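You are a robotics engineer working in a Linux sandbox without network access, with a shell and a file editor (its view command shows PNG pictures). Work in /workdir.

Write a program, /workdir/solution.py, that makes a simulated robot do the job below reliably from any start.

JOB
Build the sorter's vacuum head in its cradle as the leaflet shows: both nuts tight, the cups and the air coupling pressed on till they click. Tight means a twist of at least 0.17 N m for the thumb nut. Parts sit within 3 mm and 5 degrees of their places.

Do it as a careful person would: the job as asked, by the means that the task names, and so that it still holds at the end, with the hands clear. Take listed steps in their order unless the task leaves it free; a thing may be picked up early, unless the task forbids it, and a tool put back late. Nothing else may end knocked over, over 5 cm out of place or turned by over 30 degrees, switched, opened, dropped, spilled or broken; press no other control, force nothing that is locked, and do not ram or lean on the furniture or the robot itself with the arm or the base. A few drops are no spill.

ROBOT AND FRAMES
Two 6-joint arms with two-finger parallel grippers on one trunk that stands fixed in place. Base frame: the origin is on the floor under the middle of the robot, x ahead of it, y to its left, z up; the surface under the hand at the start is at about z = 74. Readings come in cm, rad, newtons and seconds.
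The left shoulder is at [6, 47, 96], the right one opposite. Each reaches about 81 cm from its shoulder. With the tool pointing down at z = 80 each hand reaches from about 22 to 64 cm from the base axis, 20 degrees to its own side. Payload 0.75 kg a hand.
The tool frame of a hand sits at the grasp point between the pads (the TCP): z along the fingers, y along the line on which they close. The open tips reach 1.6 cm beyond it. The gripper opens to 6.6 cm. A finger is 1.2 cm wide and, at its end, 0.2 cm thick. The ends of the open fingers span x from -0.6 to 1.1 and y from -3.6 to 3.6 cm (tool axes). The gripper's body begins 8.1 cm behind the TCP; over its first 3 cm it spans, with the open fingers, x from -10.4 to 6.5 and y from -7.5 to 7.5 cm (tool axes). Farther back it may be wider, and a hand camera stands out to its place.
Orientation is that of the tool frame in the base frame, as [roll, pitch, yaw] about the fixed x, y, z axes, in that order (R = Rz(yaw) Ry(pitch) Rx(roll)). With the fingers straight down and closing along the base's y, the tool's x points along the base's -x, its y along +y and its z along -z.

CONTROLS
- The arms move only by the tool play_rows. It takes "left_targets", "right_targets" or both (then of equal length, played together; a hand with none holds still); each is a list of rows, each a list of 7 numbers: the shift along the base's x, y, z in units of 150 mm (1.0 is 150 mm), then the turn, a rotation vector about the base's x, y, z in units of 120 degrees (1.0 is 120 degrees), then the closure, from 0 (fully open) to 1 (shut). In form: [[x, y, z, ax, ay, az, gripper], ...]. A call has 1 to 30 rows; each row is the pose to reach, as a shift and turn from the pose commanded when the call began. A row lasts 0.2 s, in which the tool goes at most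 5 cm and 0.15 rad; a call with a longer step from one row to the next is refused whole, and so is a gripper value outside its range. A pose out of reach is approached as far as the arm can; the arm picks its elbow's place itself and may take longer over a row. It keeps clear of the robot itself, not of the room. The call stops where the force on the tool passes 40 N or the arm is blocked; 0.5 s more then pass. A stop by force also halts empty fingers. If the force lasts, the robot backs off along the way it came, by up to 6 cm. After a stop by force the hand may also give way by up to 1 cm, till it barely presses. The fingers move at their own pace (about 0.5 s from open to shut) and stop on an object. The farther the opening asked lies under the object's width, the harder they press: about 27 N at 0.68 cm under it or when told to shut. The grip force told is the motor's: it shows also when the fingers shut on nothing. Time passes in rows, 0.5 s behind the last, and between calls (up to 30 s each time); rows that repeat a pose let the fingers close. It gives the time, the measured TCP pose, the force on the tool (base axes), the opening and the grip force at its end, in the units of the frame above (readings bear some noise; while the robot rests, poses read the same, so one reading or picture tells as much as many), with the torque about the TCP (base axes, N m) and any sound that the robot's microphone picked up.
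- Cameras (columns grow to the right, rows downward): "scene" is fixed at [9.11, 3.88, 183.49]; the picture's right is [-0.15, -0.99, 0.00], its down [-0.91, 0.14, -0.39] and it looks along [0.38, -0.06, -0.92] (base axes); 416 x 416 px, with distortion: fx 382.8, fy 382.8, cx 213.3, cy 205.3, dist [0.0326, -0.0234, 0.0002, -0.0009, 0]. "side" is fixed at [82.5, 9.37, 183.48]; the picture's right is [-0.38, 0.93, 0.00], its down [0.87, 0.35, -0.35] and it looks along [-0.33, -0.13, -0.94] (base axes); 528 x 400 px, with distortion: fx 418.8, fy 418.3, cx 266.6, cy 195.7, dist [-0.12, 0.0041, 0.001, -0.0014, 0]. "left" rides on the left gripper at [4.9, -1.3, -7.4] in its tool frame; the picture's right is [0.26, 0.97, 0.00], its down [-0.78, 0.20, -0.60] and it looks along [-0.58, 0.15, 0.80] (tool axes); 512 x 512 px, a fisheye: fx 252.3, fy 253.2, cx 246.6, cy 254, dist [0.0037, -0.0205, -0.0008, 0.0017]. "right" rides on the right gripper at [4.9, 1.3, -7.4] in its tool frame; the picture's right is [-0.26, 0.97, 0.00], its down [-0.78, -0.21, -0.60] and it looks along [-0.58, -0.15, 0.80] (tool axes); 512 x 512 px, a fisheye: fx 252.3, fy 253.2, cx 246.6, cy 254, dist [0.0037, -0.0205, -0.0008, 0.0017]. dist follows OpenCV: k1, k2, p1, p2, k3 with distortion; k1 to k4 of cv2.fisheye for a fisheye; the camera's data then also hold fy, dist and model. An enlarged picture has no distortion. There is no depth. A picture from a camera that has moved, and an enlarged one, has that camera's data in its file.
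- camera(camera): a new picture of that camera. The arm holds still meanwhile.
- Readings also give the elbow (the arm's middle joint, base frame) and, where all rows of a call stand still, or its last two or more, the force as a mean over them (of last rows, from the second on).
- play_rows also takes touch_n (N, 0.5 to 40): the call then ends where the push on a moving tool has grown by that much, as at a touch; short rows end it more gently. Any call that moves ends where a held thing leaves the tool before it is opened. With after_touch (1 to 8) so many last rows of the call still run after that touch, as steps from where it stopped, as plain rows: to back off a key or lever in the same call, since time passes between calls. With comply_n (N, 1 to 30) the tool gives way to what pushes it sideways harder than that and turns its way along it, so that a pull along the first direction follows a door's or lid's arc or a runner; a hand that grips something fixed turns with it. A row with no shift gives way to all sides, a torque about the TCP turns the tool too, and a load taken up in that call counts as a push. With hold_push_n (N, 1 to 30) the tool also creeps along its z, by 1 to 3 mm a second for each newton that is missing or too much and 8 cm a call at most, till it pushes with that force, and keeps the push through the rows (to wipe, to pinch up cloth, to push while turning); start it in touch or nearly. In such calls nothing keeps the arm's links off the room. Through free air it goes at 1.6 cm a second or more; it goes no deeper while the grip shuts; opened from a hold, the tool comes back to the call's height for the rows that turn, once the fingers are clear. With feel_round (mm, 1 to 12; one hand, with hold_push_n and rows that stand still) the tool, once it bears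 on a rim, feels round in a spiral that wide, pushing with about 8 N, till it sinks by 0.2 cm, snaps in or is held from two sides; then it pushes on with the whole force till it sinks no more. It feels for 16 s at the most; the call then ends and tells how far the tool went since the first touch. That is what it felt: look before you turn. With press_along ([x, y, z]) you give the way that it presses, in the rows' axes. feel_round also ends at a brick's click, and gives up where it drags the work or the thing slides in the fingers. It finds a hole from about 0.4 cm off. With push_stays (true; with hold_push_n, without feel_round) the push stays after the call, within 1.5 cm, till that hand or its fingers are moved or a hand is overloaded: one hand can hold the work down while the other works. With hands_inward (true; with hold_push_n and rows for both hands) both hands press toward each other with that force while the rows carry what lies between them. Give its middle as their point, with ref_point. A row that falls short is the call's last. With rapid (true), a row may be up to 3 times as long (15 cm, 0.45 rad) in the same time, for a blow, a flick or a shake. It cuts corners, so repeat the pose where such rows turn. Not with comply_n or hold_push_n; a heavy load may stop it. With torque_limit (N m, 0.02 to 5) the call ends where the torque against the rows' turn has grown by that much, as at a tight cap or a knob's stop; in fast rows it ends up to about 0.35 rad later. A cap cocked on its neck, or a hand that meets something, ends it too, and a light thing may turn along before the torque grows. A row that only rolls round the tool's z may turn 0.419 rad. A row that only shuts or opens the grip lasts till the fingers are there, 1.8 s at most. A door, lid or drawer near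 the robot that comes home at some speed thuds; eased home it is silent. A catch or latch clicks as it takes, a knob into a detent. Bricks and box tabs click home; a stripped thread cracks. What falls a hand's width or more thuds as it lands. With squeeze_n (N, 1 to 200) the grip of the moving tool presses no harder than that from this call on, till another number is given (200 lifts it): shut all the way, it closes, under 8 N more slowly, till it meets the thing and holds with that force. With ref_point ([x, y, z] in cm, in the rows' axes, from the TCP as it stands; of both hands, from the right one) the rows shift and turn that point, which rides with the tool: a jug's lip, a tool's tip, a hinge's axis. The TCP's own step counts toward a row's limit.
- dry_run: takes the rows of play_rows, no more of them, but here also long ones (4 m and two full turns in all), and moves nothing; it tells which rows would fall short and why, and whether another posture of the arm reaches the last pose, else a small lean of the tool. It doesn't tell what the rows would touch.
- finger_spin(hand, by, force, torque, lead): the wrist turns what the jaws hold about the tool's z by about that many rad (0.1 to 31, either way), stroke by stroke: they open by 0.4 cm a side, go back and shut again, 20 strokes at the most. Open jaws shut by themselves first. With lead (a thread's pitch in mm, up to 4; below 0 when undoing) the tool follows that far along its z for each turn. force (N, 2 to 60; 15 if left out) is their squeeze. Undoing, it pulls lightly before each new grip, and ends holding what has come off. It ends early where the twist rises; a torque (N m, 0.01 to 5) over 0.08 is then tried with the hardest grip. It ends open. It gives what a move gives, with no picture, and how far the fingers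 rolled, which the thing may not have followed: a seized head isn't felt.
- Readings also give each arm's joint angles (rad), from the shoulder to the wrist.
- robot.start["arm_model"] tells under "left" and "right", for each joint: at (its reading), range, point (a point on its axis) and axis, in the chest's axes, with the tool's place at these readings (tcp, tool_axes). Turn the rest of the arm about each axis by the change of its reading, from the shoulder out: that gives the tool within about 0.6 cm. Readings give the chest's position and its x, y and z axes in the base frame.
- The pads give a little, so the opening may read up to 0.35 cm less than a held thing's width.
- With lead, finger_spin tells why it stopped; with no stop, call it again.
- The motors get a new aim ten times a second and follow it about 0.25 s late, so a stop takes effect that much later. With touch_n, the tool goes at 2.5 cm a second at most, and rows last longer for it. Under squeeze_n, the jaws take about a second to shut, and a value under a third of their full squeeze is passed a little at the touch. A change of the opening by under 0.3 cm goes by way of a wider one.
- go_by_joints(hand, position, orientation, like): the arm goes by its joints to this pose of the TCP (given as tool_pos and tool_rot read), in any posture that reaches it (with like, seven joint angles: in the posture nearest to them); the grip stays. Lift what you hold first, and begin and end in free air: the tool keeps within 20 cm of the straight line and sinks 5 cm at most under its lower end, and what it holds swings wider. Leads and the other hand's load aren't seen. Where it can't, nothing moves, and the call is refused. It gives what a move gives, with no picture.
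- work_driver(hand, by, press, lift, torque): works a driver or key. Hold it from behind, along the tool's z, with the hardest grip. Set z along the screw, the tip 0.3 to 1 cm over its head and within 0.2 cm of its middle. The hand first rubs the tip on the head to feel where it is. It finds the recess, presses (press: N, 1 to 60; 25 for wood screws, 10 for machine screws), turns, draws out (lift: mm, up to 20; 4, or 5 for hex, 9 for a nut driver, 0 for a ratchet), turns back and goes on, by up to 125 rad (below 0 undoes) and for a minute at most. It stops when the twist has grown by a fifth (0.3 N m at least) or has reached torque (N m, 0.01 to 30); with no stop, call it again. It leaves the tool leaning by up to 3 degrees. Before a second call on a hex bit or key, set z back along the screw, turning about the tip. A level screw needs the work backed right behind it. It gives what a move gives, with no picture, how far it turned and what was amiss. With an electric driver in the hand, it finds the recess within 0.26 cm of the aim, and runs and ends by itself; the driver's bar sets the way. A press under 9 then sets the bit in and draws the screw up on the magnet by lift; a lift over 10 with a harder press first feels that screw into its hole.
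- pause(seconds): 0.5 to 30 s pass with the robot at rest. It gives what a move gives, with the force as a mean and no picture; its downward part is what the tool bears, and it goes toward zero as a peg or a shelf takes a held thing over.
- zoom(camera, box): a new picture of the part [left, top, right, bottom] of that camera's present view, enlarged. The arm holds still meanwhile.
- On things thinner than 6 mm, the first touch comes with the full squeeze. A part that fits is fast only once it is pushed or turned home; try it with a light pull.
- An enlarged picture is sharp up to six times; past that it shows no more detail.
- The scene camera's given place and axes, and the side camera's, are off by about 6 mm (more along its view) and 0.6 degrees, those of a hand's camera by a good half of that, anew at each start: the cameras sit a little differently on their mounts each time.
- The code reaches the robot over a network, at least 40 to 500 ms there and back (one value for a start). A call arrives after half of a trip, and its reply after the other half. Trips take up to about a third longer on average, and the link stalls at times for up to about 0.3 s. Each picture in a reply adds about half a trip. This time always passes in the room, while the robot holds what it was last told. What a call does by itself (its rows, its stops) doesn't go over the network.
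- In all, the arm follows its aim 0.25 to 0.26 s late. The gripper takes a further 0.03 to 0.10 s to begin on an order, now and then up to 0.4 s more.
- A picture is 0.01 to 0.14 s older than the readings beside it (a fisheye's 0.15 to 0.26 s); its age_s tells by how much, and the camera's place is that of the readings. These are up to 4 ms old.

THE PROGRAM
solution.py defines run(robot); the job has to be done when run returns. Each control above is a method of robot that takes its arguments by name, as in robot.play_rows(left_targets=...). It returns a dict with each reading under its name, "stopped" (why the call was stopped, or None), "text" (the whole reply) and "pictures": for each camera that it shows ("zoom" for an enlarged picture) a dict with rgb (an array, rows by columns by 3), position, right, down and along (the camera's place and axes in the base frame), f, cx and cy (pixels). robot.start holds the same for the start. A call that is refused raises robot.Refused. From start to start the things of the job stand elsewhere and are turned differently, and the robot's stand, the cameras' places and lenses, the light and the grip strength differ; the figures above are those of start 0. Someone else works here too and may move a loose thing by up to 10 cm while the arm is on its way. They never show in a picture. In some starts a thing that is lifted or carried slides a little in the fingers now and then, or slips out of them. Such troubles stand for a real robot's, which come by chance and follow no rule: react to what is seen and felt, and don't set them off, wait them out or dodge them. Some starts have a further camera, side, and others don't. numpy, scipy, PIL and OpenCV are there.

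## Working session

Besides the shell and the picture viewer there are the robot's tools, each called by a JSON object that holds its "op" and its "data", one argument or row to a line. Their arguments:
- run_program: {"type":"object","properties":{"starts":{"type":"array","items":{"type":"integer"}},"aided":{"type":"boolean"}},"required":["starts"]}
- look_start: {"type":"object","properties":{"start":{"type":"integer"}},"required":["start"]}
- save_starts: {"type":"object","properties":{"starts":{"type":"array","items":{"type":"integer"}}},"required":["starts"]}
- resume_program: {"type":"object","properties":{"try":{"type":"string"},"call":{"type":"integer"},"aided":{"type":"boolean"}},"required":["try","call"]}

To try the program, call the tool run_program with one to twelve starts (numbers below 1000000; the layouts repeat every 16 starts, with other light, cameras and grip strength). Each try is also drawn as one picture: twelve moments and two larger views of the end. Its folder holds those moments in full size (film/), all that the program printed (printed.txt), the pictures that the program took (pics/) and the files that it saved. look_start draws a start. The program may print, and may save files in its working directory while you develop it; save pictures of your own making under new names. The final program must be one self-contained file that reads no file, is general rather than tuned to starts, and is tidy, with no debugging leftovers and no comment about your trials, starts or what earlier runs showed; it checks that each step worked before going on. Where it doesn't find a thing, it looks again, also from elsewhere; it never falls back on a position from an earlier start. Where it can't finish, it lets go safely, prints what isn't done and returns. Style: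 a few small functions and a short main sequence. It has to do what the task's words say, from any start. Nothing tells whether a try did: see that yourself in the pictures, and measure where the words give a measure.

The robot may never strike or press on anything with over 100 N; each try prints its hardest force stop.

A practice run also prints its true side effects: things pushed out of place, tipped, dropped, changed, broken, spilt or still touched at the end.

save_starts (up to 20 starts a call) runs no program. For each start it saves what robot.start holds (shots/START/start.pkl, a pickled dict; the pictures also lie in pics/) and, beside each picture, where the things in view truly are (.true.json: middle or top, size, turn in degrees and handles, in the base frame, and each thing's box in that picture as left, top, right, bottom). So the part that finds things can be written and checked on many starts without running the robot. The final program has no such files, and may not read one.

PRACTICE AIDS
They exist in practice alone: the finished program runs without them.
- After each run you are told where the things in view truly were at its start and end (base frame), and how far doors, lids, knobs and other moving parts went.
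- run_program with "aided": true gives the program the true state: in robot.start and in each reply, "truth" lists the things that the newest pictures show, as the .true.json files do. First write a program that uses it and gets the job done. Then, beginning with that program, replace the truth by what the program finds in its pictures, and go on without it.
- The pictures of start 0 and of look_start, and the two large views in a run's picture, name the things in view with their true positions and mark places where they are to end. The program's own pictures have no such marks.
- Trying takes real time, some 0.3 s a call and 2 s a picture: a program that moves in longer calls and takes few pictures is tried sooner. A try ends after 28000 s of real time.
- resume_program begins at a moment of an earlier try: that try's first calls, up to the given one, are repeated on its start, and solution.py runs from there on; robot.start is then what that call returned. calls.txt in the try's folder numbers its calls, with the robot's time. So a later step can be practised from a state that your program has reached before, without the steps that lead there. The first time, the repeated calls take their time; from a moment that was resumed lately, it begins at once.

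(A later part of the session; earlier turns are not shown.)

```bash
cd /workdir && cat things.py arm.py
```

```text
# ---------------------------------------------------------------- the things, each in its own frame
# z runs up from a thing's underside; long things lie along x, with the air lug towards y.

TABLE, WALL = 74.0, 63.5
HOLES, STUDS, PORT = (-6.9, -2.3, 2.3, 6.9), (-11.8, 11.8), 4.4
PLATE, BLOCK_TOP, KEEPER_TOP = 1.16, 2.6, 3.1

CRADLE = [box((-16, -3.96, 0), (16, 6.5, PLATE), DARK, 0.15),
          box((-1.83, 3.04, PLATE), (1.83, 5.07, PLATE + 0.01), YELLOW),
          *[box((x - half, y - across, PLATE), (x + half, y + across, PLATE + 1.42)) for x, y, half, across in (
              (0, -2.25, 1.9, 0.35), (-13.97, 0, 0.33, 2.6), (13.97, 0, 0.33, 2.6),
              *((x, y, 1.8, 0.35) for x in (-11.5, 11.5) for y in (-2.25, 2.25)))]]
BLOCK = [box((-13.5, -1.8, 0), (13.5, 1.8, BLOCK_TOP), ANY, above=0.1, creases=True),
         box((-1.56, 1.8, 0), (1.56, 5.8, 1.2), ANY, above=0.1, creases=True),
         Lathe([(1.09, 1.2), (1.09, 2.55), (1.04, BLOCK_TOP)], ANY, (0, PORT, 0)),
         *[Disc((x, 0, BLOCK_TOP), 0.625, DARK) for x in HOLES],
         *[Lathe([(0.3, BLOCK_TOP), (0.3, 4.7), (0.2, 4.8)], ANY, (x, 0, 0)) for x in STUDS]]
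KEEPER = [Hull([(x * (13.5 - cut), y * (1.5 - cut), z) for x in (-1, 1) for y in (-1, 1)
                for cut, z in ((0, 0), (0, 0.35), (0.15, 0.5))], RED),
          *[Disc((x, 0, 0.5), 0.46, -RED) for x in HOLES], *[Disc((x, 0, 0.5), 0.36, -RED) for x in STUDS]]
RACK = [box((-12, -1.47, 0), (12, 1.47, 2.0), DARK)]
STAND = [box((-8.6, -2.2, -1.6), (8.6, 2.2, -1.0))]
LEAFLET = [Hull([(x, y, z) for x in (-21, 21) for y, z in ((0, 0), (13.2, 26.5), (19.3, 0))])]
COUPLING = [Lathe([(0.32, 0), (0.4, 0.08), (0.4, 1.25)], ANY), Lathe([(0.9, 1.25), (0.9, 3.88), (0.8, 3.98)], BLUE),
            Lathe([(0.656, 3.98), (0.656, 4.3)], ANY)]
STEM = [Lathe([(0.55, 0), (0.6, 0.05), (0.6, 1.75), (0.38, 1.75), (0.38, 5.68), (0.28, 5.8)], BRASS)]
NUT = [Lathe([(0.68, 0), (0.68, 0.9), (1.27, 0.9), (1.27, 2.15), (1.22, 2.2)], DARK),
       Disc((0, 0, 0), 0.33, DARK), Disc((0, 0, 2.2), 0.33, DARK)]
CUP = [Lathe([(0.905, 0), (0.905, 1.2), (1.26, 1.59), (0.85, 2.07), (1.46, 2.6)], GREEN)]


def fingers(width):
    """The visible ends of the fingers, in the tool frame."""
    corners = [(x, y, 1.61) for x in (-0.15, 0.84) for y in (0, 0.17)]
    corners += [(1.33, 0.34, -1.75), (-1.37, 0.34, -1.75), (1.51, 1.67, -1.75), (-1.37, 1.67, -1.75)]
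    return [Hull(np.add(corners, [0, width / 2, 0]) * [1, side, 1], DARK, above=-1) for side in (1, -1)]


def whole_fingers(width):
    """All of the fingers that can hide something from the hand's camera."""
    blade = [(x, y, 1.75) for x in (-0.25, 0.94) for y in (-0.08, 0.25)]
    blade += [(1.9, 0.4, -4.2), (-2.9, 0.5, -5.5), (2.1, 2.7, -4.2), (-2.9, 3.2, -5.5)]
    root = [(x, y, z) for y in (0.3, 3.2)
            for x, z in ((1.7, -3.2), (2.9, -4.0), (3.2, -5.2), (2.6, -9), (-2.9, -9), (-2.9, -5))]
    return [Hull(np.add(part, [0, width / 2, 0]) * [1, side, 1]) for side in (1, -1) for part in (blade, root)]


def hand_points(width):
    """Points all over the hand, in the tool frame: the fingers, the body, the cameras on it and the wrist."""
    def sheet(a, b, c, d, count):
        u, v = (t.reshape(-1, 1) for t in np.meshgrid(np.linspace(0, 1, count[0]), np.linspace(0, 1, count[1])))
        return (1 - v) * ((1 - u) * a + u * b) + v * ((1 - u) * c + u * d)

    finger = np.vstack([sheet((-0.15, 0, 1.61), (0.84, 0, 1.61), (-2.9, 0.5, -5.5), (2.1, 0.5, -5.5), (5, 15)),
                        sheet((-0.15, 0.17, 1.61), (0.84, 0.17, 1.61), (-2.9, 3.2, -5.5), (2.1, 3.2, -5.5), (5, 15)),
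                        sheet((2.9, 0.3, -4), (2.9, 3.2, -4), (3.2, 0.3, -5.3), (3.2, 3.2, -5.3), (4, 2))]) + [0, width / 2, 0]
    return np.vstack([finger, finger * [1, -1, 1],
                      sheet((-3, -7.5, -8.1), (-3, 7.5, -8.1), (3, -7.5, -8.1), (3, 7.5, -8.1), (12, 5)),
                      sheet((4, -2.6, -6.8), (4, 2.6, -6.8), (6.6, -2.6, -8.3), (6.6, 2.6, -8.3), (5, 4)),
                      sheet((-10.4, -2.1, -9.4), (-10.4, 2.1, -9.4), (-6.2, -2.1, -11.3), (-6.2, 2.1, -11.3), (4, 4)),
                      sheet((-4, -4, -22), (-4, 4, -22), (4, -4, -22), (4, 4, -22), (2, 2))])


PINCH = np.array([0.33, 0, 1.05])

# coats: which paints cover which solids; floor: the height it is found at; slant: of its axis when it lies on its side;
# doubt: how much better its silhouette has to fit for it to be taken as fallen over.
Kind = collections.namedtuple('Kind', 'solids coats width pinch floor slant doubt', defaults=(0, 0, 0, None, 0.12))
KINDS = {'cradle': Kind(CRADLE, {'black': CRADLE[:1], 'yellow': CRADLE[1:2]}),
         'rack': Kind(RACK, {'black': RACK}),
         'stand': Kind(STAND, {'black': STAND}),
         'leaflet': Kind(LEAFLET, {'silver black': LEAFLET}),
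         'block': Kind(BLOCK, {'silver': BLOCK[:3]}, 3.6, 1.9),
         'keeper': Kind(KEEPER, {'red': KEEPER[:1]}, 3.0, 0.3, floor=1.6),
         'coupling': Kind(COUPLING, {'blue': COUPLING[1:2], 'blue silver black': COUPLING}, 1.8, 2.8, slant=0),
         'stem': Kind(STEM, {'yellow': STEM}, 0.76, 3.8, floor=0.4, slant=-3, doubt=0.28),
         'nut': Kind(NUT, {'black silver': NUT}, 2.5, 1.65, slant=0),
         'cup': Kind(CUP, {'green': CUP}, 2.9, 1.8, slant=12)}


def corners(solids):
    return np.vstack([piece for solid in solids for piece in solid.pieces])


def attitudes(name):
    """The ways in which a thing can rest, as poses about the point under its middle."""
    kind = KINDS[name]
    if kind.slant is None:
        return [frame(kind.floor * UP, rz(a)) for a in np.radians(np.arange(0, 360, 3))]
    points, poses = corners(kind.solids), [frame(kind.floor * UP)]
    lying = [rz(a) @ ry(np.radians(90 - kind.slant)) for a in np.radians(np.arange(0, 360, 15))]
    for R in lying + [ry(np.pi)] * (name in ('nut', 'cup')):
        poses.append(frame([*-(R @ points.mean(axis=0))[:2], -(points @ R[2]).min()], R))
    return poses


class Thing:
    """fixed: it stays where it is from now on; anyhow: the fingers may close on it from any side."""

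    def __init__(self, name, pose):
        self.name, self.pose, self.fixed, self.anyhow = name, pose, False, False
        self.solids, self.coats, self.width, self.pinch = KINDS[name][:4]
        self.round = KINDS[name].slant is not None
        self.limits = corners(self.solids).min(axis=0), corners(self.solids).max(axis=0)
        self.points = np.array(list(itertools.product(*(np.linspace(a, b, int(b - a) // 2 + 2) for a, b in zip(*self.limits)))))

    @property
    def at(self):
        return self.pose[:3, 3]

    @property
    def middle(self):
        return carry(self.pose, corners(self.solids).mean(axis=0))

    @property
    def span(self):
        """How wide it may be between the fingers."""
        return np.hypot(self.width, self.limits[1][2]) if self.anyhow else self.width


def without(things, *those):
    return [thing for thing in things if thing not in those]


def clearance(points, things):
    """The smallest distance from the points to any of the things, or to the walls at the table's ends."""
    least = min(20.0, WALL - np.abs(points[:, 1]).max())
    for thing in things:
        P = carry(inv(thing.pose), points)
        P = P[norm(P - np.clip(P, *thing.limits), axis=1) < least]
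        least = min([least, *(solid.distance(P).min() for solid in thing.solids)]) if len(P) else least
    return least


def gripped(at, R):
    """The tool pose with the middle of the pads at a point."""
    return frame(at, R) @ frame(-PINCH)


# ---------------------------------------------------------------- the arms

SAG, FRICTION = np.array([[0, 22, 9, 0, 1, 0], [2, 17, 7, 3, 4, 2]]) / 1000
WRIST_STIFFNESS = 10.4


class Trouble(Exception):
    """A step did not work."""


def reachable(hand, pose, offsets=0.0, spare=0.0):
    """Whether the joints keep clear of their limits and of the wrist's dead point."""
    q = ik(hand, pose) - offsets
    return q[1] < 1.2 - spare and q[2] > 0.42 and abs(q[3]) < 2.0 and 0.25 < q[4] < 2.1 and abs(q[5]) < 2.9


def spaced(poses, stride, swing):
    """Thin a dense path out to rows that start and end gently."""
    steps = [max(norm(g[:3]) / stride, norm(g[3:]) / swing) for g in map(gap, poses, poses[1:])]
    way = np.r_[0, np.cumsum(steps)]
    count = int(way[-1]) + 2
    pace = np.minimum(np.minimum(np.arange(count) + 1, count - np.arange(count)) / 2, 1)
    return [poses[i] for i in np.minimum(np.searchsorted(way, way[-1] * np.cumsum(pace) / pace.sum() - 1e-9), len(steps))]


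def line(start, goal, count=100):
    x = gap(start, goal)
    return [nudged(start, t * x) for t in np.linspace(0, 1, count + 1)]


def subdivided(commands):
    """The commands after the first, with more put in wherever a step is longer than a row may be."""
    for here, there in zip(commands, commands[1:]):
        step = gap(here, there)
        swing = 0.41 if norm(step[:5]) < 1e-4 else 0.14
        yield from line(here, there, int(max(norm(step[:3]) / 4.5, norm(step[3:]) / swing)) + 1)[1:]


class Arm:
    """An arm and its camera. Poses are true ones: the readings corrected by the joints' offsets.

    cargo: the part in the fingers; held: its frame in the tool's."""

    def __init__(self, robot, hand):
        self.robot, self.hand, self.reading = robot, hand, robot.start
        self.offsets, self.load, self.closure = np.zeros(6), np.zeros(6), 0.0
        self.cargo = self.held = None
        self.camera, self.sounds = Camera(robot, hand), ''
        self.mount = self.told_mount = inv(tool(hand, robot.start)) @ self.camera.lens.pose
        self.relax()

    @property
    def angles(self):
        return ik(self.hand, tool(self.hand, self.reading)) + self.offsets

    @property
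    def pose(self):
        return fk(self.hand, self.angles)

    @property
    def width(self):
        return self.reading[self.hand + '_width']

    @property
    def force(self):
        return np.array(self.reading[self.hand + '_wrist_force'])

    @property
    def twist(self):
        """The torque of the last joint, from how far it lags behind its command."""
        return WRIST_STIFFNESS * (ik(self.hand, self.command) + self.offsets - self.angles)[5]

    def reaches(self, pose, spare=0.0):
        return reachable(self.hand, pose, self.offsets, spare)

    def order(self, pose):
        """The command that brings the soft joints to rest at a pose, allowing for weight and friction."""
        q = ik(self.hand, pose)
        moving = ((q - self.turning) * self.ways > 0) | (np.abs(q - self.turning) > 0.004)
        self.ways[moving], self.turning[moving] = np.sign(q - self.turning)[moving], q[moving]
        reach = norm((pose[:3, 3] - shoulder(self.hand))[:2]) / 60
        lag = (SAG - FRICTION * self.ways) * [1, reach, 1, 1, 1, 1] + self.load
        self.goal = pose
        return fk(self.hand, q - self.offsets - lag)

    def relax(self):
        """Command the pose that the arm is in: it stops pressing, and later rows start from a known command."""
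        self.ways, self.turning = np.zeros(6), self.angles
        self.command = command = self.order(self.pose)
        try:
            self.reading = self.robot.go_by_joints(
                hand=self.hand, position=command[:3, 3].tolist(), like=self.reading[self.hand + '_joint angles'],
                orientation=Rotation.from_matrix(command[:3, :3]).as_euler('xyz').tolist())
        except self.robot.Refused:
            note('relax refused')  #D
            self.command = tool(self.hand, self.reading)

    def play(self, poses, **options):
        """Pass through poses, one a row; gives the reason if it was stopped."""
        path = list(subdivided([self.command, *map(self.order, poses)]))
        for commands in (path[first:first + 25] for first in range(0, len(path), 25)):
            here, self.command = self.command, commands[-1]
            rows = [[*(c - here)[:3, 3] / 15, *rotvec(c[:3, :3] @ here[:3, :3].T) / np.radians(120), self.closure] for c in commands]
            try:
                self.reading = reply = self.robot.play_rows(**{self.hand + '_targets': np.array(rows).tolist()}, **options)
            except self.robot.Refused as refusal:
                self.relax()
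                raise Trouble(f'a move of the {self.hand} arm was refused: {refusal}')
            self.sounds += str(reply.get('heard', ''))
            self.last = reply  #D
            stopped = reply['stopped'] or 'out of reach' in reply['text'] and 'out of reach'
            if stopped or 'hold_push_n' in options:
                self.relax()
                break
        return stopped

    def follow(self, path, stride):
        stopped = self.play(spaced(path, stride, 0.1))
        if stopped:
            raise Trouble(f'the {self.hand} arm did not get there: {stopped}')

    def slide(self, goal, stride=2.0):
        """Move along a straight line."""
        self.follow(line(self.goal, goal), stride)

    def swing(self, *postures):
        """Move by the joints."""
        starts = (ik(self.hand, self.goal), *postures)
        self.follow([fk(self.hand, q) for a, b in zip(starts, postures) for q in np.linspace(a, b, 200)], 2.6)

    def lower(self, goal):
        """Come down to a pose, taking out the joints' lag on the way."""
        way = (self.goal - goal)[:3, 3]
        self.slide(frame(way * min(1.2 / norm(way), 0.5)) @ goal)
        self.weigh()
        self.slide(goal, stride=1.0)

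    def roll(self, angle, step=0.4, **options):
        """Turn the last joint alone."""
        count = int(abs(angle) / step) + 1
        return self.play([self.goal @ frame(R=rz(a)) for a in np.linspace(0, angle, count + 1)], **options)

    def travel(self, goal, things, margin=2.5):
        """Go to a pose, no higher and no further drawn in than the things in the way ask for."""
        points = np.array([*hand_points(self.width), *(carry(self.held, self.cargo.points) if self.cargo else ())])
        start, end = ik(self.hand, self.goal), ik(self.hand, goal)

        def room(q):
            P = carry(fk(self.hand, q), points)
            return min(clearance(P, things), P[:, 2].min() - TABLE)

        def drawn(q, up, back):
            return np.r_[ik(self.hand, frame(rz(q[0]) @ [-back, 0, up]) @ fk(self.hand, q))[:3], q[3:]]

        margin, ways = min(margin, room(start) - 0.3, room(end) - 0.3), []
        for detour in ((0, 0), (3, 0.5), (3, 5), (6, 1.5), (6, 10), (10, 4), (10, 15), (20, 12)):
            stops = [start, drawn(start, *detour), drawn(end, *detour), end]
            least = min(room(q) for a, b, n in zip(stops, stops[1:], (5, 18, 5)) for q in np.linspace(a, b, n))
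            ways.append((min(least, margin) - 0.01 * sum(detour), stops))
            if least > margin:
                break
        self.swing(*max(ways, key=lambda way: way[0])[1][1:])

    def park(self, things):
        home = fk(self.hand, [0.3 * SIDE[self.hand], -0.7, 2.15, 0, 1.6, 0])
        if norm(gap(self.goal, home)) > 2:
            self.travel(home, things, margin=6)

    def weigh(self, share=1.0):
        """In free air, take what the joints are off by as due to the load."""
        self.load = np.clip(self.load + share * (self.angles - ik(self.hand, self.goal)), -0.08, 0.08)

    def grip(self, width, **options):
        self.closure = float(np.clip(1 - width / 6.6, 0, 1))
        return self.play([self.goal], **options)

    def look(self, points=None, margin=25):
        """A picture from the hand, enlarged round the given points."""
        self.camera.lens.pose = self.pose @ self.mount
        view = self.camera.look(points, margin)
        view.angles = ik(self.hand, view.pose @ inv(self.told_mount))
        view.pose = fk(self.hand, view.angles + self.offsets) @ self.mount
        view.screens = [(whole_fingers(self.width), view.pose @ inv(self.mount))]
        return view


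def find_mount(arm):
    """Where the camera really sits on the hand, from the outline of the fingers."""
    view = arm.look(carry(arm.pose, [(0.3, y, 1) for y in (-3.6, 3.6)]))
    view.screens = []
    arm.mount = inv(locate([view], fingers(arm.width), arm.pose, [0.4] * 3 + [0.005] * 3, reach=0.9).pose) @ view.pose


def edge_score(view, rows, pose):
    uv, normal = in_picture(view, pose, rows)
    drop = view.colours((uv - 5 * normal)[None])[0] - view.colours((uv + 5 * normal)[None])[0]
    return np.sum(np.clip(np.sum(drop * rows[:, 9:12], axis=1), -30, 60) * view.shows(uv))


def sight_cradle(arm, cradle):
    """Measure the cradle from the hand, which may still be turned some degrees from where it is read."""
    view = arm.look()
    rows = visible_edges(view, CRADLE, cradle, 0.8)
    guesses = [view.pose @ frame(R=turn(t)) @ inv(view.pose) @ cradle for t in itertools.product(np.arange(-0.15, 0.16, 0.03), repeat=3)]
    guesses.sort(key=lambda guess: -edge_score(view, rows, guess))
    fixes = [locate([view], CRADLE, guess, [3] * 3 + [0.1] * 3, reach=1.8, step=0.4) for guess in guesses[:5]]
    pose, share, information = max(fixes, key=lambda fix: fix.share)
    weight = np.linalg.cholesky(inv(inv(information) + np.diag(np.repeat([0.05, 0.002], 3) ** 2))).T
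    return (arm, view.angles, inv(view.pose) @ pose, weight), share


def fit_offsets(arms, sightings, cradle):
    """Set the joints' offsets that explain all sightings of the cradle, and give its place."""
    spread = np.r_[np.tile([0.03, 0.02, 0.03, 0.06, 0.03, 0.06], 2), 2, 2, 0.03]

    def errors_and_place(x):
        for arm, offsets in zip(arms, x[:12].reshape(2, 6)):
            arm.offsets = offsets.copy()
        place = nudged(cradle, np.r_[x[12:14], 0, 0, 0, x[14]])
        errors = [weight @ gap(seen, inv(fk(arm.hand, q + arm.offsets) @ arm.mount) @ place) for arm, q, seen, weight in sightings]
        return np.concatenate([*errors, x / spread]), place

    best = least_squares(lambda x: errors_and_place(x)[0], np.zeros(15), x_scale=spread, loss='soft_l1', f_scale=2)
    return errors_and_place(best.x)[1]


def aimed(arm, target, distance, turned, tilt, roll):
    """The tool pose that points at a target from a distance."""
    side = SIDE[arm.hand]
    R = lean(heading(arm.hand, target) + turned * side, tilt, roll * side)
    return frame(target - distance * R[:, 2], R)


def calibrate(arms, cradle):
    """Find what each arm's readings are off by, looking at the cradle from several postures."""
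    sightings = []
    for arm in arms:
        for posture in ((20, 0, 40, 0), (13, 35, 38, 0), (13, -35, 38, 0), (13, 20, 32, 160)):
            arm.travel(aimed(arm, carry(cradle, (0, 1, 0)), *posture), [], margin=12)
            sighting, share = sight_cradle(arm, cradle)
            note('sight', arm.hand, '%.2f' % share)  #D
            if share > 0.75:
                sightings.append(sighting)
        arm.park([])
        if sum(sighting[0] is arm for sighting in sightings) < 2:
            raise Trouble(f'the {arm.hand} hand does not see the cradle well')
    return fit_offsets(arms, sightings, cradle)
```

```bash
cd /workdir && cat kin.py vis.py dbg.py drop2.py; cat lg.sh cl.py
```

```text
import collections
import itertools

import cv2
import numpy as np
from numpy.linalg import inv, norm
from scipy import ndimage
from scipy.optimize import least_squares
from scipy.spatial import ConvexHull
from scipy.spatial.transform import Rotation


# ---------------------------------------------------------------- frames and kinematics (cm, rad)

UP = np.array([0., 0., 1.])
SIDE = {'left': 1, 'right': -1}
UPPER, OFFSET, FORE, HAND = 30.0, 5.955, 30.0, 19.975


def unit(v):
    return v / np.maximum(norm(v, axis=-1, keepdims=True), 1e-9)


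def turn(v):
    return Rotation.from_rotvec(v).as_matrix()


def rotvec(R):
    return Rotation.from_matrix(R).as_rotvec()


def ry(a):
    c, s = np.cos(a), np.sin(a)
    return np.array([[c, 0, s], [0, 1, 0], [-s, 0, c]])


def rz(a):
    c, s = np.cos(a), np.sin(a)
    return np.array([[c, -s, 0], [s, c, 0], [0, 0, 1]])


def frame(p=(0, 0, 0), R=np.eye(3)):
    T = np.eye(4)
    T[:3, :3], T[:3, 3] = R, p
    return T


def carry(T, P):
    return np.asarray(P, float) @ T[:3, :3].T + T[:3, 3]


def raised(T, height):
    return frame(height * UP) @ T


def nudged(T, x):
    """T shifted and turned by x, given in its own axes."""
    return T @ frame(x[:3], turn(x[3:]))


def gap(A, B):
    """The nudge that takes frame A to frame B."""
    D = inv(A) @ B
    return np.r_[D[:3, 3], rotvec(D[:3, :3])]


def lean(heading, tilt, roll=0):
    """Tool axes pointing down and leaning towards a heading (degrees); roll 0 has the camera underneath."""
    return rz(np.radians(heading)) @ ry(np.pi - np.radians(tilt)) @ rz(np.radians(roll))


def shoulder(hand):
    return np.array([6.0, 47.0 * SIDE[hand], 96.0])


def heading(hand, point):
    x, y = (point - shoulder(hand))[:2]
    return np.degrees(np.arctan2(y, x))


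def fk(hand, q):
    upper = rz(q[0]) @ ry(q[1])
    fore = upper @ ry(q[2])
    axes = fore @ rz(q[3]) @ ry(q[4]) @ rz(q[5])
    return frame(shoulder(hand) + upper @ [OFFSET, 0, UPPER] + FORE * fore[:, 2] + HAND * axes[:, 2], axes)


def ik(hand, T):
    wrist = T[:3, 3] - T[:3, 2] * HAND - shoulder(hand)
    upper, kink = np.hypot(UPPER, OFFSET), np.arctan2(OFFSET, UPPER)
    bend = np.arccos(np.clip((wrist @ wrist - upper ** 2 - FORE ** 2) / (2 * upper * FORE), -1, 1))
    pitch = np.arctan2(norm(wrist[:2]), wrist[2]) - np.arctan2(FORE * np.sin(bend), upper + FORE * np.cos(bend))
    swing = np.arctan2(wrist[1], wrist[0])
    M = (rz(swing) @ ry(pitch + bend)).T @ T[:3, :3]
    return np.array([swing, pitch - kink, bend + kink,
                     np.arctan2(M[1, 2], M[0, 2]), np.arccos(np.clip(M[2, 2], -1, 1)), np.arctan2(M[2, 1], -M[2, 0])])


def tool(hand, reading):
    return frame(reading[hand + '_tool_pos'], Rotation.from_euler('xyz', reading[hand + '_tool_rot']).as_matrix())


# ---------------------------------------------------------------- pictures and outline models

class View:
    """A picture, its lens and its place. Screens are solids, each with its pose, that hide what is behind them."""

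    def __init__(self, picture):
        self.lens = picture
        self.rgb = cv2.GaussianBlur(picture['rgb'].astype(np.float32), (0, 0), 0.8)
        axes = np.column_stack([picture['right'], picture['down'], picture['along']])
        self.pose = frame(picture['position'], turn(rotvec(axes)))
        self.focal = np.array([picture['f'], picture.get('fy', picture['f'])])
        self.centre = np.array([picture['cx'], picture['cy']])
        self.size, self.screens = np.array(self.rgb.shape[1::-1]), []

    def move(self, T):
        self.pose, self.screens = T @ self.pose, [(solids, T @ pose) for solids, pose in self.screens]

    def pixels(self, points):
        X, k = (points - self.pose[:3, 3]) @ self.pose[:3, :3], self.lens.get('dist')
        if self.lens.get('model') == 'fisheye':
            r = np.maximum(np.hypot(X[..., 0], X[..., 1]), 1e-9)
            t = np.arctan2(r, X[..., 2])
            bent = np.minimum(t, 1.2)
            xy = X[..., :2] * (t * np.polyval([*k[::-1], 1], bent ** 2) / r)[..., None]
        else:
            xy = X[..., :2] / np.maximum(X[..., 2:], 1e-3)
            if k is not None:
                x, y = xy[..., 0], xy[..., 1]
                r2 = np.minimum(x * x + y * y, 2.5)
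                skew = [2 * k[2] * x * y + k[3] * (r2 + 2 * x * x), k[2] * (r2 + 2 * y * y) + 2 * k[3] * x * y]
                xy = xy * np.polyval([k[4], k[1], k[0], 1], r2)[..., None] + np.stack(skew, -1)
        return xy * self.focal + self.centre

    def shows(self, uv, margin=2):
        inside = np.all((uv > margin) & (uv < self.size - 1 - margin), axis=-1)
        if self.lens.get('model') == 'fisheye':
            inside &= norm(uv - self.centre, axis=-1) < 1.04 * self.focal[0] - margin
        return inside

    def colours(self, uv):
        uv = np.clip(uv, -5, 5000).astype(np.float32)
        return cv2.remap(self.rgb, uv[..., 0], uv[..., 1], cv2.INTER_LINEAR, borderMode=cv2.BORDER_REPLICATE)


# How a thing's colour stands out from what is behind it; ANY is a change of any kind.
ANY, DARK, RED, GREEN, BLUE, YELLOW, BRASS = np.array([
    [0, 0, 0], [-.5, -.5, -.5], [.8, -.4, -.4], [-.8, .7, -.1], [-.5, -.3, .8], [.4, .4, -.8], [.2, .1, -.9]])


def along_line(a, b, normal, step):
    n = max(2, int(norm(b - a) / step))
    P = a + np.outer((np.arange(n) + .5) / n, b - a)
    return np.hstack([P, np.tile(np.r_[unit(b - a), normal], (n, 1))])


class Hull:
    """A convex body. Its outline is rows of point, tangent and outward direction."""

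    def __init__(self, corners, hue=None, rounded=0.0, above=-np.inf, creases=False):
        hull = ConvexHull(np.array(corners, float))
        self.faces, self.hue, self.rounded, self.creases, self.edges = hull.equations, hue, rounded, creases, []
        self.pieces = [hull.points]
        for i, neighbours in enumerate(hull.neighbors):
            for k, j in enumerate(neighbours):
                a, b = hull.points[np.delete(hull.simplices[i], k)]
                normals = self.faces[[i, j], :3]
                if i < j and normals[0] @ normals[1] < 0.999 and max(a[2], b[2]) > above:
                    self.edges.append((a, b, normals))

    def hides(self, P, eye):
        depth = 0.6 * self.rounded - 0.01 - self.faces[:, 3] - P @ self.faces[:, :3].T
        rate = (eye - P) @ self.faces[:, :3].T + 1e-9
        enter = np.where(rate < 0, depth / rate, 0).max(axis=1)
        leave = np.where(rate > 0, depth / rate, 1).min(axis=1)
        return np.maximum(enter, 0) < np.minimum(leave, 1)

    def distance(self, P):
        return np.max(P @ self.faces[:, :3].T + self.faces[:, 3], axis=1) - self.rounded

    def outline(self, eye, step):
        rows = [np.zeros((0, 9))]
        for a, b, normals in self.edges:
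            facing = normals @ (eye - a) > 0
            if facing[0] != facing[1] or (self.creases and facing.all()):
                out = unit(np.cross(b - a, eye - a))
                out *= np.sign(out @ (normals[normals[:, 2].argmin()] if facing.all() else normals.sum(axis=0)))
                rows.append(along_line(a + self.rounded * out, b + self.rounded * out, out, step))
        return np.vstack(rows)


def box(low, high, hue=None, rounded=0.0, **style):
    ends = zip(np.add(low, rounded), np.subtract(high, rounded))
    return Hull(list(itertools.product(*ends)), hue, rounded, **style)


class Disc:
    """The rim of a hole in a level face."""

    def __init__(self, at, radius, hue):
        self.at, self.radius, self.hue, self.pieces = np.array(at, float), radius, hue, []

    def hides(self, P, eye):
        return np.zeros(len(P), bool)

    def distance(self, P):
        return np.full(len(P), np.inf)

    def outline(self, eye, step):
        n = max(12, int(7 * self.radius / step))
        a = np.arange(n) * 2 * np.pi / n
        out = np.column_stack([np.cos(a), np.sin(a), 0 * a])
        return np.hstack([self.at + self.radius * out, np.cross([0, 0, 1], out), out])


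class Lathe:
    """A turned body about z, from its (radius, height) points, bottom to top."""

    def __init__(self, profile, hue=None, at=(0, 0, 0)):
        self.profile, self.hue, self.at = np.array(profile, float), hue, np.array(at, float)
        rings = [[(r * np.cos(a), r * np.sin(a), z) for a in np.arange(16) * np.pi / 8] for r, z in profile]
        self.pieces = [self.at + (lower + upper) for lower, upper in zip(rings, rings[1:])]

    def hides(self, P, eye):
        (r, z), way = self.profile.T, unit(eye - P)
        middle = self.at + [0, 0, z.mean()]
        nearest, size = np.sum((middle - P) * way, axis=1), np.hypot(r.max(), np.ptp(z))
        near = norm(P + nearest[:, None] * way - middle, axis=1) < size
        t = nearest[near, None] + np.linspace(-size, size, 70)
        X = (P[near] - self.at)[:, None] + t[..., None] * way[near, None]
        radius = np.interp(X[..., 2], z + 1e-6 * np.arange(len(z)), r, left=0, right=0)
        near[near] = np.any((np.hypot(X[..., 0], X[..., 1]) < radius - 0.015) & (t > 0.05), axis=1)
        return near

    def distance(self, P):
        (r, z), (x, y, height) = self.profile.T, (P - self.at).T
        return np.maximum(np.hypot(x, y) - r.max(), np.maximum(height - z[-1], z[0] - height))

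    def outline(self, eye, step):
        eye, up, rows = eye - self.at, np.array([0, 0, 1.]), []
        points = np.vstack([[0, self.profile[0, 1]], self.profile, [0, self.profile[-1, 1]]])
        normals = unit(np.diff(points, axis=0)[:, ::-1] * [1, -1])
        for (r0, z0), (r1, z1), (nr, nz) in zip(points, points[1:], normals):
            cosine = (nr * r0 + nz * (z0 - eye[2])) / (nr * np.hypot(eye[0], eye[1]) + 1e-9)
            for sign in (1, -1) if abs(cosine) < 1 else ():
                out = rz(np.arctan2(eye[1], eye[0]) + sign * np.arccos(cosine))[:, 0]
                rows.append(along_line(r0 * out + z0 * up, r1 * out + z1 * up, nr * out + nz * up, step))
        for (r, z), below, above in zip(self.profile, normals, normals[1:]):
            ring = Disc((0, 0, z), r, None).outline(eye, step)
            sides = [n[0] * ring[:, 6:] + n[1] * up for n in (below, above)]
            facing = [np.sum(side * (eye - ring[:, :3]), axis=1) > 0 for side in sides]
            ring[:, 6:] = unit(sides[0] + sides[1])
            if below[0] * above[1] > below[1] * above[0]:
                rows.append(ring[facing[0] != facing[1]])
        return np.vstack(rows) + np.r_[self.at, np.zeros(6)]


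class Placed:
    """A solid at a pose."""

    def __init__(self, solid, pose):
        self.solid, self.hue, self.pose, self.back = solid, solid.hue, pose, inv(pose)

    def hides(self, P, eye):
        return self.solid.hides(carry(self.back, P), carry(self.back, eye))

    def outline(self, eye, step):
        rows = self.solid.outline(carry(self.back, eye), step).reshape(-1, 3, 3) @ self.pose[:3, :3].T
        return rows.reshape(-1, 9) + np.r_[self.pose[:3, 3], np.zeros(6)]


def visible_edges(view, solids, pose, step, things=()):
    """The outline points of the solids that neither they, the fingers nor other things hide."""
    eye = inv(pose) @ view.pose[:, 3]
    parts = [(solid.outline(eye[:3], step), solid.hue) for solid in solids if solid.hue is not None]
    rows = np.vstack([np.hstack([outline, np.tile(hue, (len(outline), 1))]) for outline, hue in parts])
    rows = rows[view.shows(view.pixels(carry(pose, rows[:, :3])), 3)]
    for others, place in [(solids, pose), *view.screens, *((thing.solids, thing.pose) for thing in things)]:
        there = inv(place) @ pose
        for solid in others:
            rows = rows[~solid.hides(carry(there, rows[:, :3]), (there @ eye)[:3])]
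    return rows


def in_picture(view, pose, rows):
    """Where outline points show, and the outward normal there."""
    uv, ahead, outside = (view.pixels(carry(pose, rows[:, :3] + 0.01 * d)) for d in (0, rows[:, 3:6], rows[:, 6:9]))
    normal = unit((ahead - uv)[:, ::-1] * [1, -1])
    return uv, normal * np.sign(np.sum(normal * (outside - uv), axis=1))[:, None]


Match = collections.namedtuple('Match', 'view points normal found contrast width')


def match_edges(view, pose, rows, reach):
    """Look for an edge within reach of each outline point."""
    uv, normal = in_picture(view, pose, rows)
    width = max(1.5, reach * view.focal[0] / np.median(norm(carry(pose, rows[:, :3]) - view.pose[:3, 3], axis=1)))
    offsets = np.arange(-np.ceil(width) - 2, np.ceil(width) + 2.1, 0.5)
    profile = view.colours(uv[:, None] + normal[:, None] * offsets[:, None])
    drop, offsets = profile[:, :-4] - profile[:, 4:], offsets[2:-2]
    hue = rows[:, None, 9:12]
    contrast = np.minimum(norm(drop, axis=2), np.where(np.any(hue, axis=2), 5 * np.sum(drop * hue, axis=2), np.inf))
    peaks = (contrast[:, 1:-1] >= contrast[:, :-2]) & (contrast[:, 1:-1] > contrast[:, 2:])
    merit = np.sqrt(np.maximum(contrast[:, 1:-1], 0)) * peaks * np.exp(-0.7 * (offsets[1:-1] / width) ** 2)
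    best, every = merit.argmax(axis=1) + 1, np.arange(len(rows))
    before, peak, after = (contrast[every, best + d] for d in (-1, 0, 1))
    shift = offsets[best] + 0.25 * np.clip((after - before) / np.maximum(2 * peak - before - after, 1e-6), -1, 1)
    return Match(view, rows[:, :3], normal, uv + normal * shift[:, None], peak * (merit.max(axis=1) > 0), np.full(len(rows), width))


def misfit(matches, pose):
    return np.concatenate([np.sum(m.normal * (m.view.pixels(carry(pose, m.points)) - m.found), axis=1) for m in matches])


Fix = collections.namedtuple('Fix', 'pose share information')


def locate(views, solids, guess, spread, things=(), reach=0.6, step=0.1):
    """Fit a thing's pose to its edges in the pictures; share is how much of its outline is then in place.

    spread: how far the guess may be off along and about the thing's axes; reach: how far to look for edges at first."""
    pose, prior = guess, np.diag(1 / np.square(spread))
    for reach in np.geomspace(reach, 0.06, 4 + int(3 * reach ** 0.5 + 0.5)):
        outlines = [(view, visible_edges(view, solids, pose, step, things)) for view in views]
        matches = [match_edges(view, pose, rows, reach) for view, rows in outlines if len(rows) > 5]
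        if not matches:
            return Fix(guess, 0.0, prior)
        width = np.concatenate([m.width for m in matches])
        trust = np.clip((np.concatenate([m.contrast for m in matches]) - 3) / 12, 0, 1)
        error = misfit(matches, pose)
        J = np.column_stack([(misfit(matches, nudged(pose, d)) - error) * 1e4 for d in np.eye(6) * 1e-4])
        x, off = np.zeros(6), gap(guess, pose)
        for tight in (1.0, 0.6, 0.5):
            outlier = ((error + J @ x) / np.maximum(tight * width, 0.8)) ** 2
            weight = trust / (1 + outlier) / np.maximum(0.3 * width, 0.8) ** 2 * min(1, 60 / len(error))
            information = J.T @ (J * weight[:, None]) + prior
            x = -np.linalg.solve(information, J.T @ (weight * error) + prior @ off)
        pose = nudged(pose, x)
    return Fix(pose, np.mean((np.abs(error + J @ x) < np.maximum(0.6 * width, 1.0)) * (trust > 0.2)), information)


import pickle, time, os, copy
from PIL import Image
np.set_printoptions(precision=2,suppress=True,linewidth=170)
_built=[None,None]; _n=[0]; _log=open('log.txt','w'); _robot=[None]
def note(*a): print('%4d %4.0f'%(_robot[0].n,_robot[0].clock),*a,file=_log,flush=True)
_print=print
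def print(*a,**k):
    if 'file' not in k: note('!!',*a); a=('[%d t=%.0f]'%(_robot[0].n,_robot[0].clock),*a)
    _print(*a,**k)
def snap(views,items,name):
    ims=[]
    for view in views:
        im=view.lens['rgb'].copy()
        for k,(solids,pose) in enumerate(items):
            rows=visible_edges(view,solids,pose,0.1 if view.focal[0]>500 else 0.3,[type('T',(),dict(solids=s,pose=p)) for s,p in items if s is not solids])
            uv=view.pixels(carry(pose,rows[:,:3]))
            for u,v in uv[view.shows(uv)]: im[int(round(v)),int(round(u))]=[(255,0,255),(0,255,255),(255,255,0),(255,128,0)][k%4]
        ims.append(cv2.resize(im,(512,512)))
    _n[0]+=1; f='o%04d_%s'%(_robot[0].n,name); Image.fromarray(np.hstack(ims)).save(f+'.jpg',quality=88)
    if KEEP: pickle.dump(dict(views=[dict(lens={k:v for k,v in view.lens.items() if k!='rgb'},png=cv2.imencode('.jpg',view.lens['rgb'],[1,96])[1],pose=view.pose,table=view.table,screens=[(2*s[0].pieces[0][:,1].min()+0.16,p) for s,p in view.screens]) for view in views],poses=[p for _,p in items],things=[(t.name,t.pose,t.fixed) for t in _bench[0].things]),open(f+'.pkl','wb'))
def show(x): return '[%s | %s]'%(' '.join('%.2f'%v for v in x[:3]),' '.join('%.1f'%v for v in np.degrees(x[3:])))
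def wgap(A,B): return np.r_[B[:3,3]-A[:3,3],rotvec(B[:3,:3]@A[:3,:3].T)]
def say(arm,tag,goal=None,reply=None):
    r=arm.reading; h=arm.hand
    note(tag,h[0],arm.pose[:3,3] if goal is None else show(wgap(goal,arm.pose)),'F',np.round(r[h+'_wrist_force']).astype(int),'w',r[h+'_width'],extra(reply or r))
def say_part(arm,tag,held,goal):
    g=wgap(goal,arm.pose@held); H=rz(-np.radians(heading(arm.hand,goal[:3,3]))); note(tag,arm.hand[0],show(np.r_[H@g[:3],H@g[3:]]),'F',np.round(H@arm.force).astype(int),'w',arm.width,extra(arm.last))
def extra(r):
    return ' / '.join(l for l in r['text'].split('\n') if not l.startswith(('clock','left_','right_','chest','left joints','right joints','stops so far','head pan'))).replace('; the commanded pose is now the measured one','').replace('the right tool went since the first touch','went').replace('the left tool went since the first touch','went').replace('it sank and bears again, or is held from two sides','SANK').replace(' hand)',')')
class Timed:
    def __init__(s,r): s.r=r; s.t={}; s.start=r.start; s.Refused=r.Refused; s.n=0; s.log=[]; s.clock=0; _robot[0]=s
    def __getattr__(s,k):
        f=getattr(s.r,k)
        def g(**kw):
            t=time.time(); out=f(**kw); a=s.t.setdefault(k,[0,0]); a[0]+=1; a[1]+=time.time()-t; s.n+=1; s.clock=out.get('clock',s.clock)
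            if 'heard' in out: note('heard',out['heard'])
            s.log.append((s.n,k,kw,{a:b for a,b in out.items() if a not in('pictures','truth')})); return out
        return g
class Enough(Exception): pass
_bench=[None]; _init=Bench.__init__
def _init2(s,robot): _bench[0]=s; _init(s,robot)
Bench.__init__=_init2
_look=Arm.look
def _look2(s,*a,**k):
    v=_look(s,*a,**k); v.width=s.width; return v
Arm.look=_look2
def state_of(bench):
    def cam(c): return dict(name=c.name,lens={**c.lens.lens,'rgb':c.lens.lens['rgb'].shape},pose=c.lens.pose,shift=c.shift,table=c.table)
    arms=[{**{k:v for k,v in a.__dict__.items() if k not in('robot','camera','last')},'camera':cam(a.camera),'reading':{k:v for k,v in a.reading.items() if k not in('pictures','truth')}} for a in bench.arms]
    return dict(arms=arms,cameras=[cam(c) for c in bench.cameras],things=[(t.name,t.pose,t.fixed) for t in bench.things])
def checkpoint(bench,name):
    n=_robot[0].n; pickle.dump(state_of(bench),open('state%04d.pkl'%n,'wb')); note('== done',name,'real %.0f'%(time.time()-_t0))
    if name==STOP: raise Enough()
def restore(robot,path):
    S=pickle.load(open(path,'rb')); robot.n=int(path[-8:-4]); b=Bench.__new__(Bench); _bench[0]=b
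    def cam(d):
        c=Camera.__new__(Camera); c.__dict__.update(d); c.robot=robot; c.lens=View({**d['lens'],'rgb':np.zeros(d['lens']['rgb'],np.uint8)}); c.lens.pose=d['pose']; return c
    b.cameras=[cam(d) for d in S['cameras']]; b.arms=[]; b.things=[]
    for d in S['arms']:
        a=Arm.__new__(Arm); a.__dict__.update(d); a.robot=robot; a.camera=cam(d['camera']); b.arms.append(a)
    for name,pose,fixed in S['things']: b.things.append(Thing(name,pose)); b.things[-1].fixed=fixed
    return b
def finish(robot): pickle.dump(robot.log,open('calls.pkl','wb')); note('times',{k:(v[0],round(v[1])) for k,v in robot.t.items()},'real %.0f'%(time.time()-_t0),'cpu %.0f'%time.process_time())
_t0=time.time(); KEEP=True; STOP=None
import glob
def _init3(s,robot):
    if robot.start['clock']<1: return _init2(s,robot)
    def far(k):
        R=max((a['reading'] for a in pickle.load(open(k,'rb'))['arms']),key=lambda r:r['clock'])
        return sum(norm(np.array(R[h+'_tool_pos'])-robot.start[h+'_tool_pos']) for h in SIDE)
    key=min(glob.glob(RESUME),key=far); b=restore(robot,key); s.__dict__.update(b.__dict__); _bench[0]=s; note('resumed',key,far(key))
    s.set_up=lambda troubles: s.things[0]
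Bench.__init__=_init3
_fit=Bench.fit
def _fit2(s,name,base,at):
    for t in s.named(name):
        if norm(t.at-carry(base.pose,at))<1: return t
    return _fit(s,name,base,at)
Bench.fit=_fit2
RESUME='/workdir/runs/034_start12/state*.pkl'

# debug: let small parts fall on purpose
_bring=bring; _dropped=set(); _rng=[None]; WHICH=('coupling','stem','keeper','nut','cup')
def bring(arm,pose,things):
    if _rng[0] is None: _rng[0]=np.random.default_rng(int(abs(_robot[0].start['pictures']['scene']['position'][0])*1000)+SEED)
    name=arm.cargo.name
    if name in WHICH and name not in _dropped:
        _dropped.add(name); t=_rng[0].uniform(0,1)
        a,b=ik(arm.hand,arm.goal),ik(arm.hand,pose@inv(arm.held)); mid=fk(arm.hand,a+t*(b-a))
        arm.travel(raised(mid,2*np.sin(np.pi*t)),without(things,arm.cargo)); note('DROP',name,'%.2f'%t,(arm.pose@arm.held)[:3,3])
        arm.grip(arm.width+1); arm.grip(0); raise Trouble('dropped %s on purpose'%name)
    _bring(arm,pose,things)
SEED=0; TRIES=5
#!/bin/bash
# lg.sh run from to [grep -v pattern]
awk -v a=$2 -v b=$3 '$1>=a && $1<=b' runs/$1/log.txt | grep -v "${4:- found \|   base\| sight \|heard snap$}" | cut -c1-${W:-190}
import pickle,sys,numpy as np
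np.set_printoptions(precision=2,suppress=True,linewidth=200)
L=pickle.load(open('runs/%s/calls.pkl'%sys.argv[1],'rb')); a,b=int(sys.argv[2]),int(sys.argv[3])
for n,k,kw,out in L:
    if a<=n<=b and k in('play_rows','go_by_joints'):
        h=kw.get('hand') or ('left' if 'left_targets' in kw else 'right'); R=kw.get(h+'_targets',[])
        print(n,k[:2],h[0],len(R),np.array(R[-1])*[15,15,15,120,120,120,1] if R else '',{x:y for x,y in kw.items() if x in('squeeze_n','hold_push_n','feel_round','torque_limit')} or '',np.delete(np.degrees(out[h+'_joint angles']).round(1),2),out[h+'_tool_pos'],np.round(out[h+'_wrist_force']),out[h+'_width'],(out['stopped'] or '')[:70])
```

```bash
cd /workdir && ls runs | grep 042 | head -20; W=170 ./lg.sh 042_start1 255 345; python cl.py 042_start1 270 290
```

```text
042_start0
042_start1
042_start2
042_start3
042_start4
042_start5
042_start6
042_start7
042_start8
042_start9
 255  517 shut r [0.27 0.01 0.18 | 0.4 -0.5 -0.3] F [0 0 1] w 0.65 
 260  530 put r [0.04 0.10 -0.06 | -0.1 -0.3 0.2] F [-3 -1  3] w 0.65 
 264  537 route stem [ 44.34 -31.61  74.68] right tilt 38 [ 42.  29. 132. -97.  31. -32.] -> [56.76 -6.44 75.97] [ 52.  59.  59. -66.  52. 101.] True 3.2
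 266  543 inspect stem [0.10 -0.34 -0.08 | 0.8 0.4 -14.6] 1.05L 0.99L 0.38L 0.37L 0.36L
 266  543 route stem [ 44.44 -31.95  74.6 ] right tilt 37 [ 44.  32. 124. -73.  37. -41.] -> [56.76 -6.44 75.97] [ 52.  59.  59. -66.  52. 101.] True 3.2
 268  546 inspect stem [0.03 0.01 -0.04 | 0.2 0.4 -0.1] 1.06L 0.99L 0.50^ 0.50^ 0.50^
 272  553 down r [0.17 0.29 0.09 | 0.5 -0.1 0.3] F [-2 -1  3] w 2.2 
 273  555 shut r [0.17 0.27 0.05 | 0.4 -0.1 0.3] F [-1  0  3] w 0.68 
 280  572 line_up 0.98 [-0.12 -0.08 -0.31 | -0.7 -1.1 -0.0]
 283  578 !! the right arm did not get there: out of reach; trying again
 289  596 put r [0.24 0.11 0.19 | 0.6 -0.7 0.0] F [-2 -1  6] w 0.68 
 299  619 seated stem 0.12 [0.01 -0.00 1.47 | 1.3 0.0 -0.0]
 320  634 route stem [ 39.66 -31.13  74.69] right tilt 38 [22. 58. 64.  4. 96.  6.] -> [56.76 -6.44 75.97] [ 52.  59.  59. -66.  52. 101.] True 2.9
 322  653 inspect stem [0.24 -0.33 -0.08 | 0.1 -0.3 -0.3] 1.02L 0.96L 0.35L 0.33L 0.28L
 326  660 down r [0.07 -0.01 0.04 | 0.3 -0.3 -0.1] F [-7 -2  3] w 2.17 
 327  662 shut r [0.21 -0.14 0.03 | -0.1 -0.2 -0.2] F [-8 -2  7] w 0.68 
 333  677 line_up 0.94 [-0.06 -0.04 -0.12 | -0.3 -2.2 -0.0]
 336  683 !! the right arm did not get there: out of reach; trying again
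 343  702 put r [0.14 0.01 0.18 | 0.4 -0.1 -0.0] F [-10  -4   9] w 0.68 
270 pl r 2 [ 0.25  0.21  1.17  1.05 -0.48 -0.1   0.67]  [ 45.3  22.6 123.7 -66.5  40.9 -51.2] [41.02, -28.61, 80.99] [ 1.  2. -5.] 2.2 
271 pl r 3 [-0.19  0.08 -4.79 -0.27  1.06  0.58  0.67]  [ 45.3  29.4 123.1 -72.9  38.2 -42.9] [40.95, -28.42, 77.01] [-2. -2.  3.] 2.2 
272 pl r 3 [-0.13 -0.3  -1.29 -0.06  0.24  0.12  0.67]  [ 45.1  31.3 123.2 -75.8  37.  -39.8] [40.98, -28.44, 75.83] [-2. -1.  3.] 2.2 
273 pl r 1 [ 0. -0.  0. -0.  0.  0.  1.]  [ 45.   31.3 123.2 -75.8  36.9 -39.9] [40.99, -28.46, 75.79] [-1.  0.  3.] 0.68 
274 pl r 5 [-0.17 -0.58  6.72 -0.49 -0.74 -0.73  1.  ]  [ 45.   20.6 124.7 -65.   40.8 -53.7] [40.76, -29.01, 81.76] [ 4.  3. -4.] 0.68 
275 pl r 25 [ 12.92  18.22   7.11  96.69 -37.29 -86.82   1.  ]  [ 50.9  40.4  79.3 -67.7  51.6  69.6] [53.73, -11.17, 88.81] [-4. -6.  1.] 0.68 
276 pl r 8 [  1.65   3.86  -2.56  27.12  -7.15 -17.33   1.  ]  [ 52.5  50.9  65.8 -68.5  54.3 102.1] [55.45, -7.31, 86.29] [-4. -6.  3.] 0.68 
277 pl l 25 [ 23.39 -46.01 -18.77  -3.91 -15.73 -61.81   0.  ]  [45.8 34.  78.7  1.  46.1  2.2] [45.32, 6.27, 87.36] [-6.  6.  0.] 6.6 
278 pl l 1 [-0.41 -0.96 -0.63 -0.16 -0.16 -0.95  0.  ]  [46.6 35.2 77.9  0.9 45.8  2.3] [45.01, 5.43, 86.75] [-6.  5.  1.] 6.6 
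281 pl r 3 [ 0.33  0.99 -1.49  1.12  1.32  0.35  1.  ]  [ 52.6  53.8  62.2 -66.7  53.8 100.8] [55.72, -6.38, 84.82] [-5. -7.  2.] 0.68 
282 pl r 3 [ 0.05  0.79 -1.08 -0.1  -0.38  0.06  1.  ]  [ 52.8  55.2  60.5 -66.5  53.8 100.7] [55.82, -5.82, 84.32] [-5. -8.  2.] 0.68 
283 go r 0   [ 52.8  55.3  60.3 -66.2  53.8 100.3] [55.79, -5.78, 84.23] [ 1. -0. -1.] 0.68 
284 pl l 25 [-21.83  46.79  19.52   4.2   15.43  61.19   0.  ]  [-15.3 -38.4 121.1   1.   89.8   2.2] [23.82, 51.53, 107.18] [4. 0. 2.] 6.6 
285 pl l 1 [-1.15  0.18 -0.12 -0.11  0.39  1.58  0.  ]  [-16.9 -40.3 122.4   1.   90.9   2.3] [22.63, 51.72, 107.03] [4. 1. 2.] 6.6 
286 pl r 3 [-0.02 -0.13  4.14  0.67 -0.53 -0.4   1.  ]  [ 52.8  52.3  60.2 -64.2  55.7  96.9] [55.79, -5.97, 87.26] [ 1.  0. -3.] 0.68 
287 pl r 23 [-11.03 -25.11  -9.71 -10.65  96.37  17.39   1.  ]  [ 22.7  53.2  63.3   0.1 102.5   9.3] [44.63, -30.83, 80.32] [-6. -3.  2.] 0.68 
288 pl r 3 [ 0.16  0.05 -4.02  0.27 -0.37  0.21  1.  ]  [22.6 58.3 61.7  0.1 99.1  9.2] [44.8, -30.84, 76.21] [-7. -3.  2.] 0.68 
289 pl r 3 [-0.16 -0.01 -1.13  0.14  0.08  0.04  1.  ]  [22.5 58.8 62.   0.4 97.5  8.8] [44.86, -30.74, 75.37] [-2. -1.  6.] 0.68 
290 go r 0   [22.5 58.8 62.   0.4 97.5  8.8] [44.86, -30.74, 75.37] [ 1. -0.  2.] 0.68 
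```

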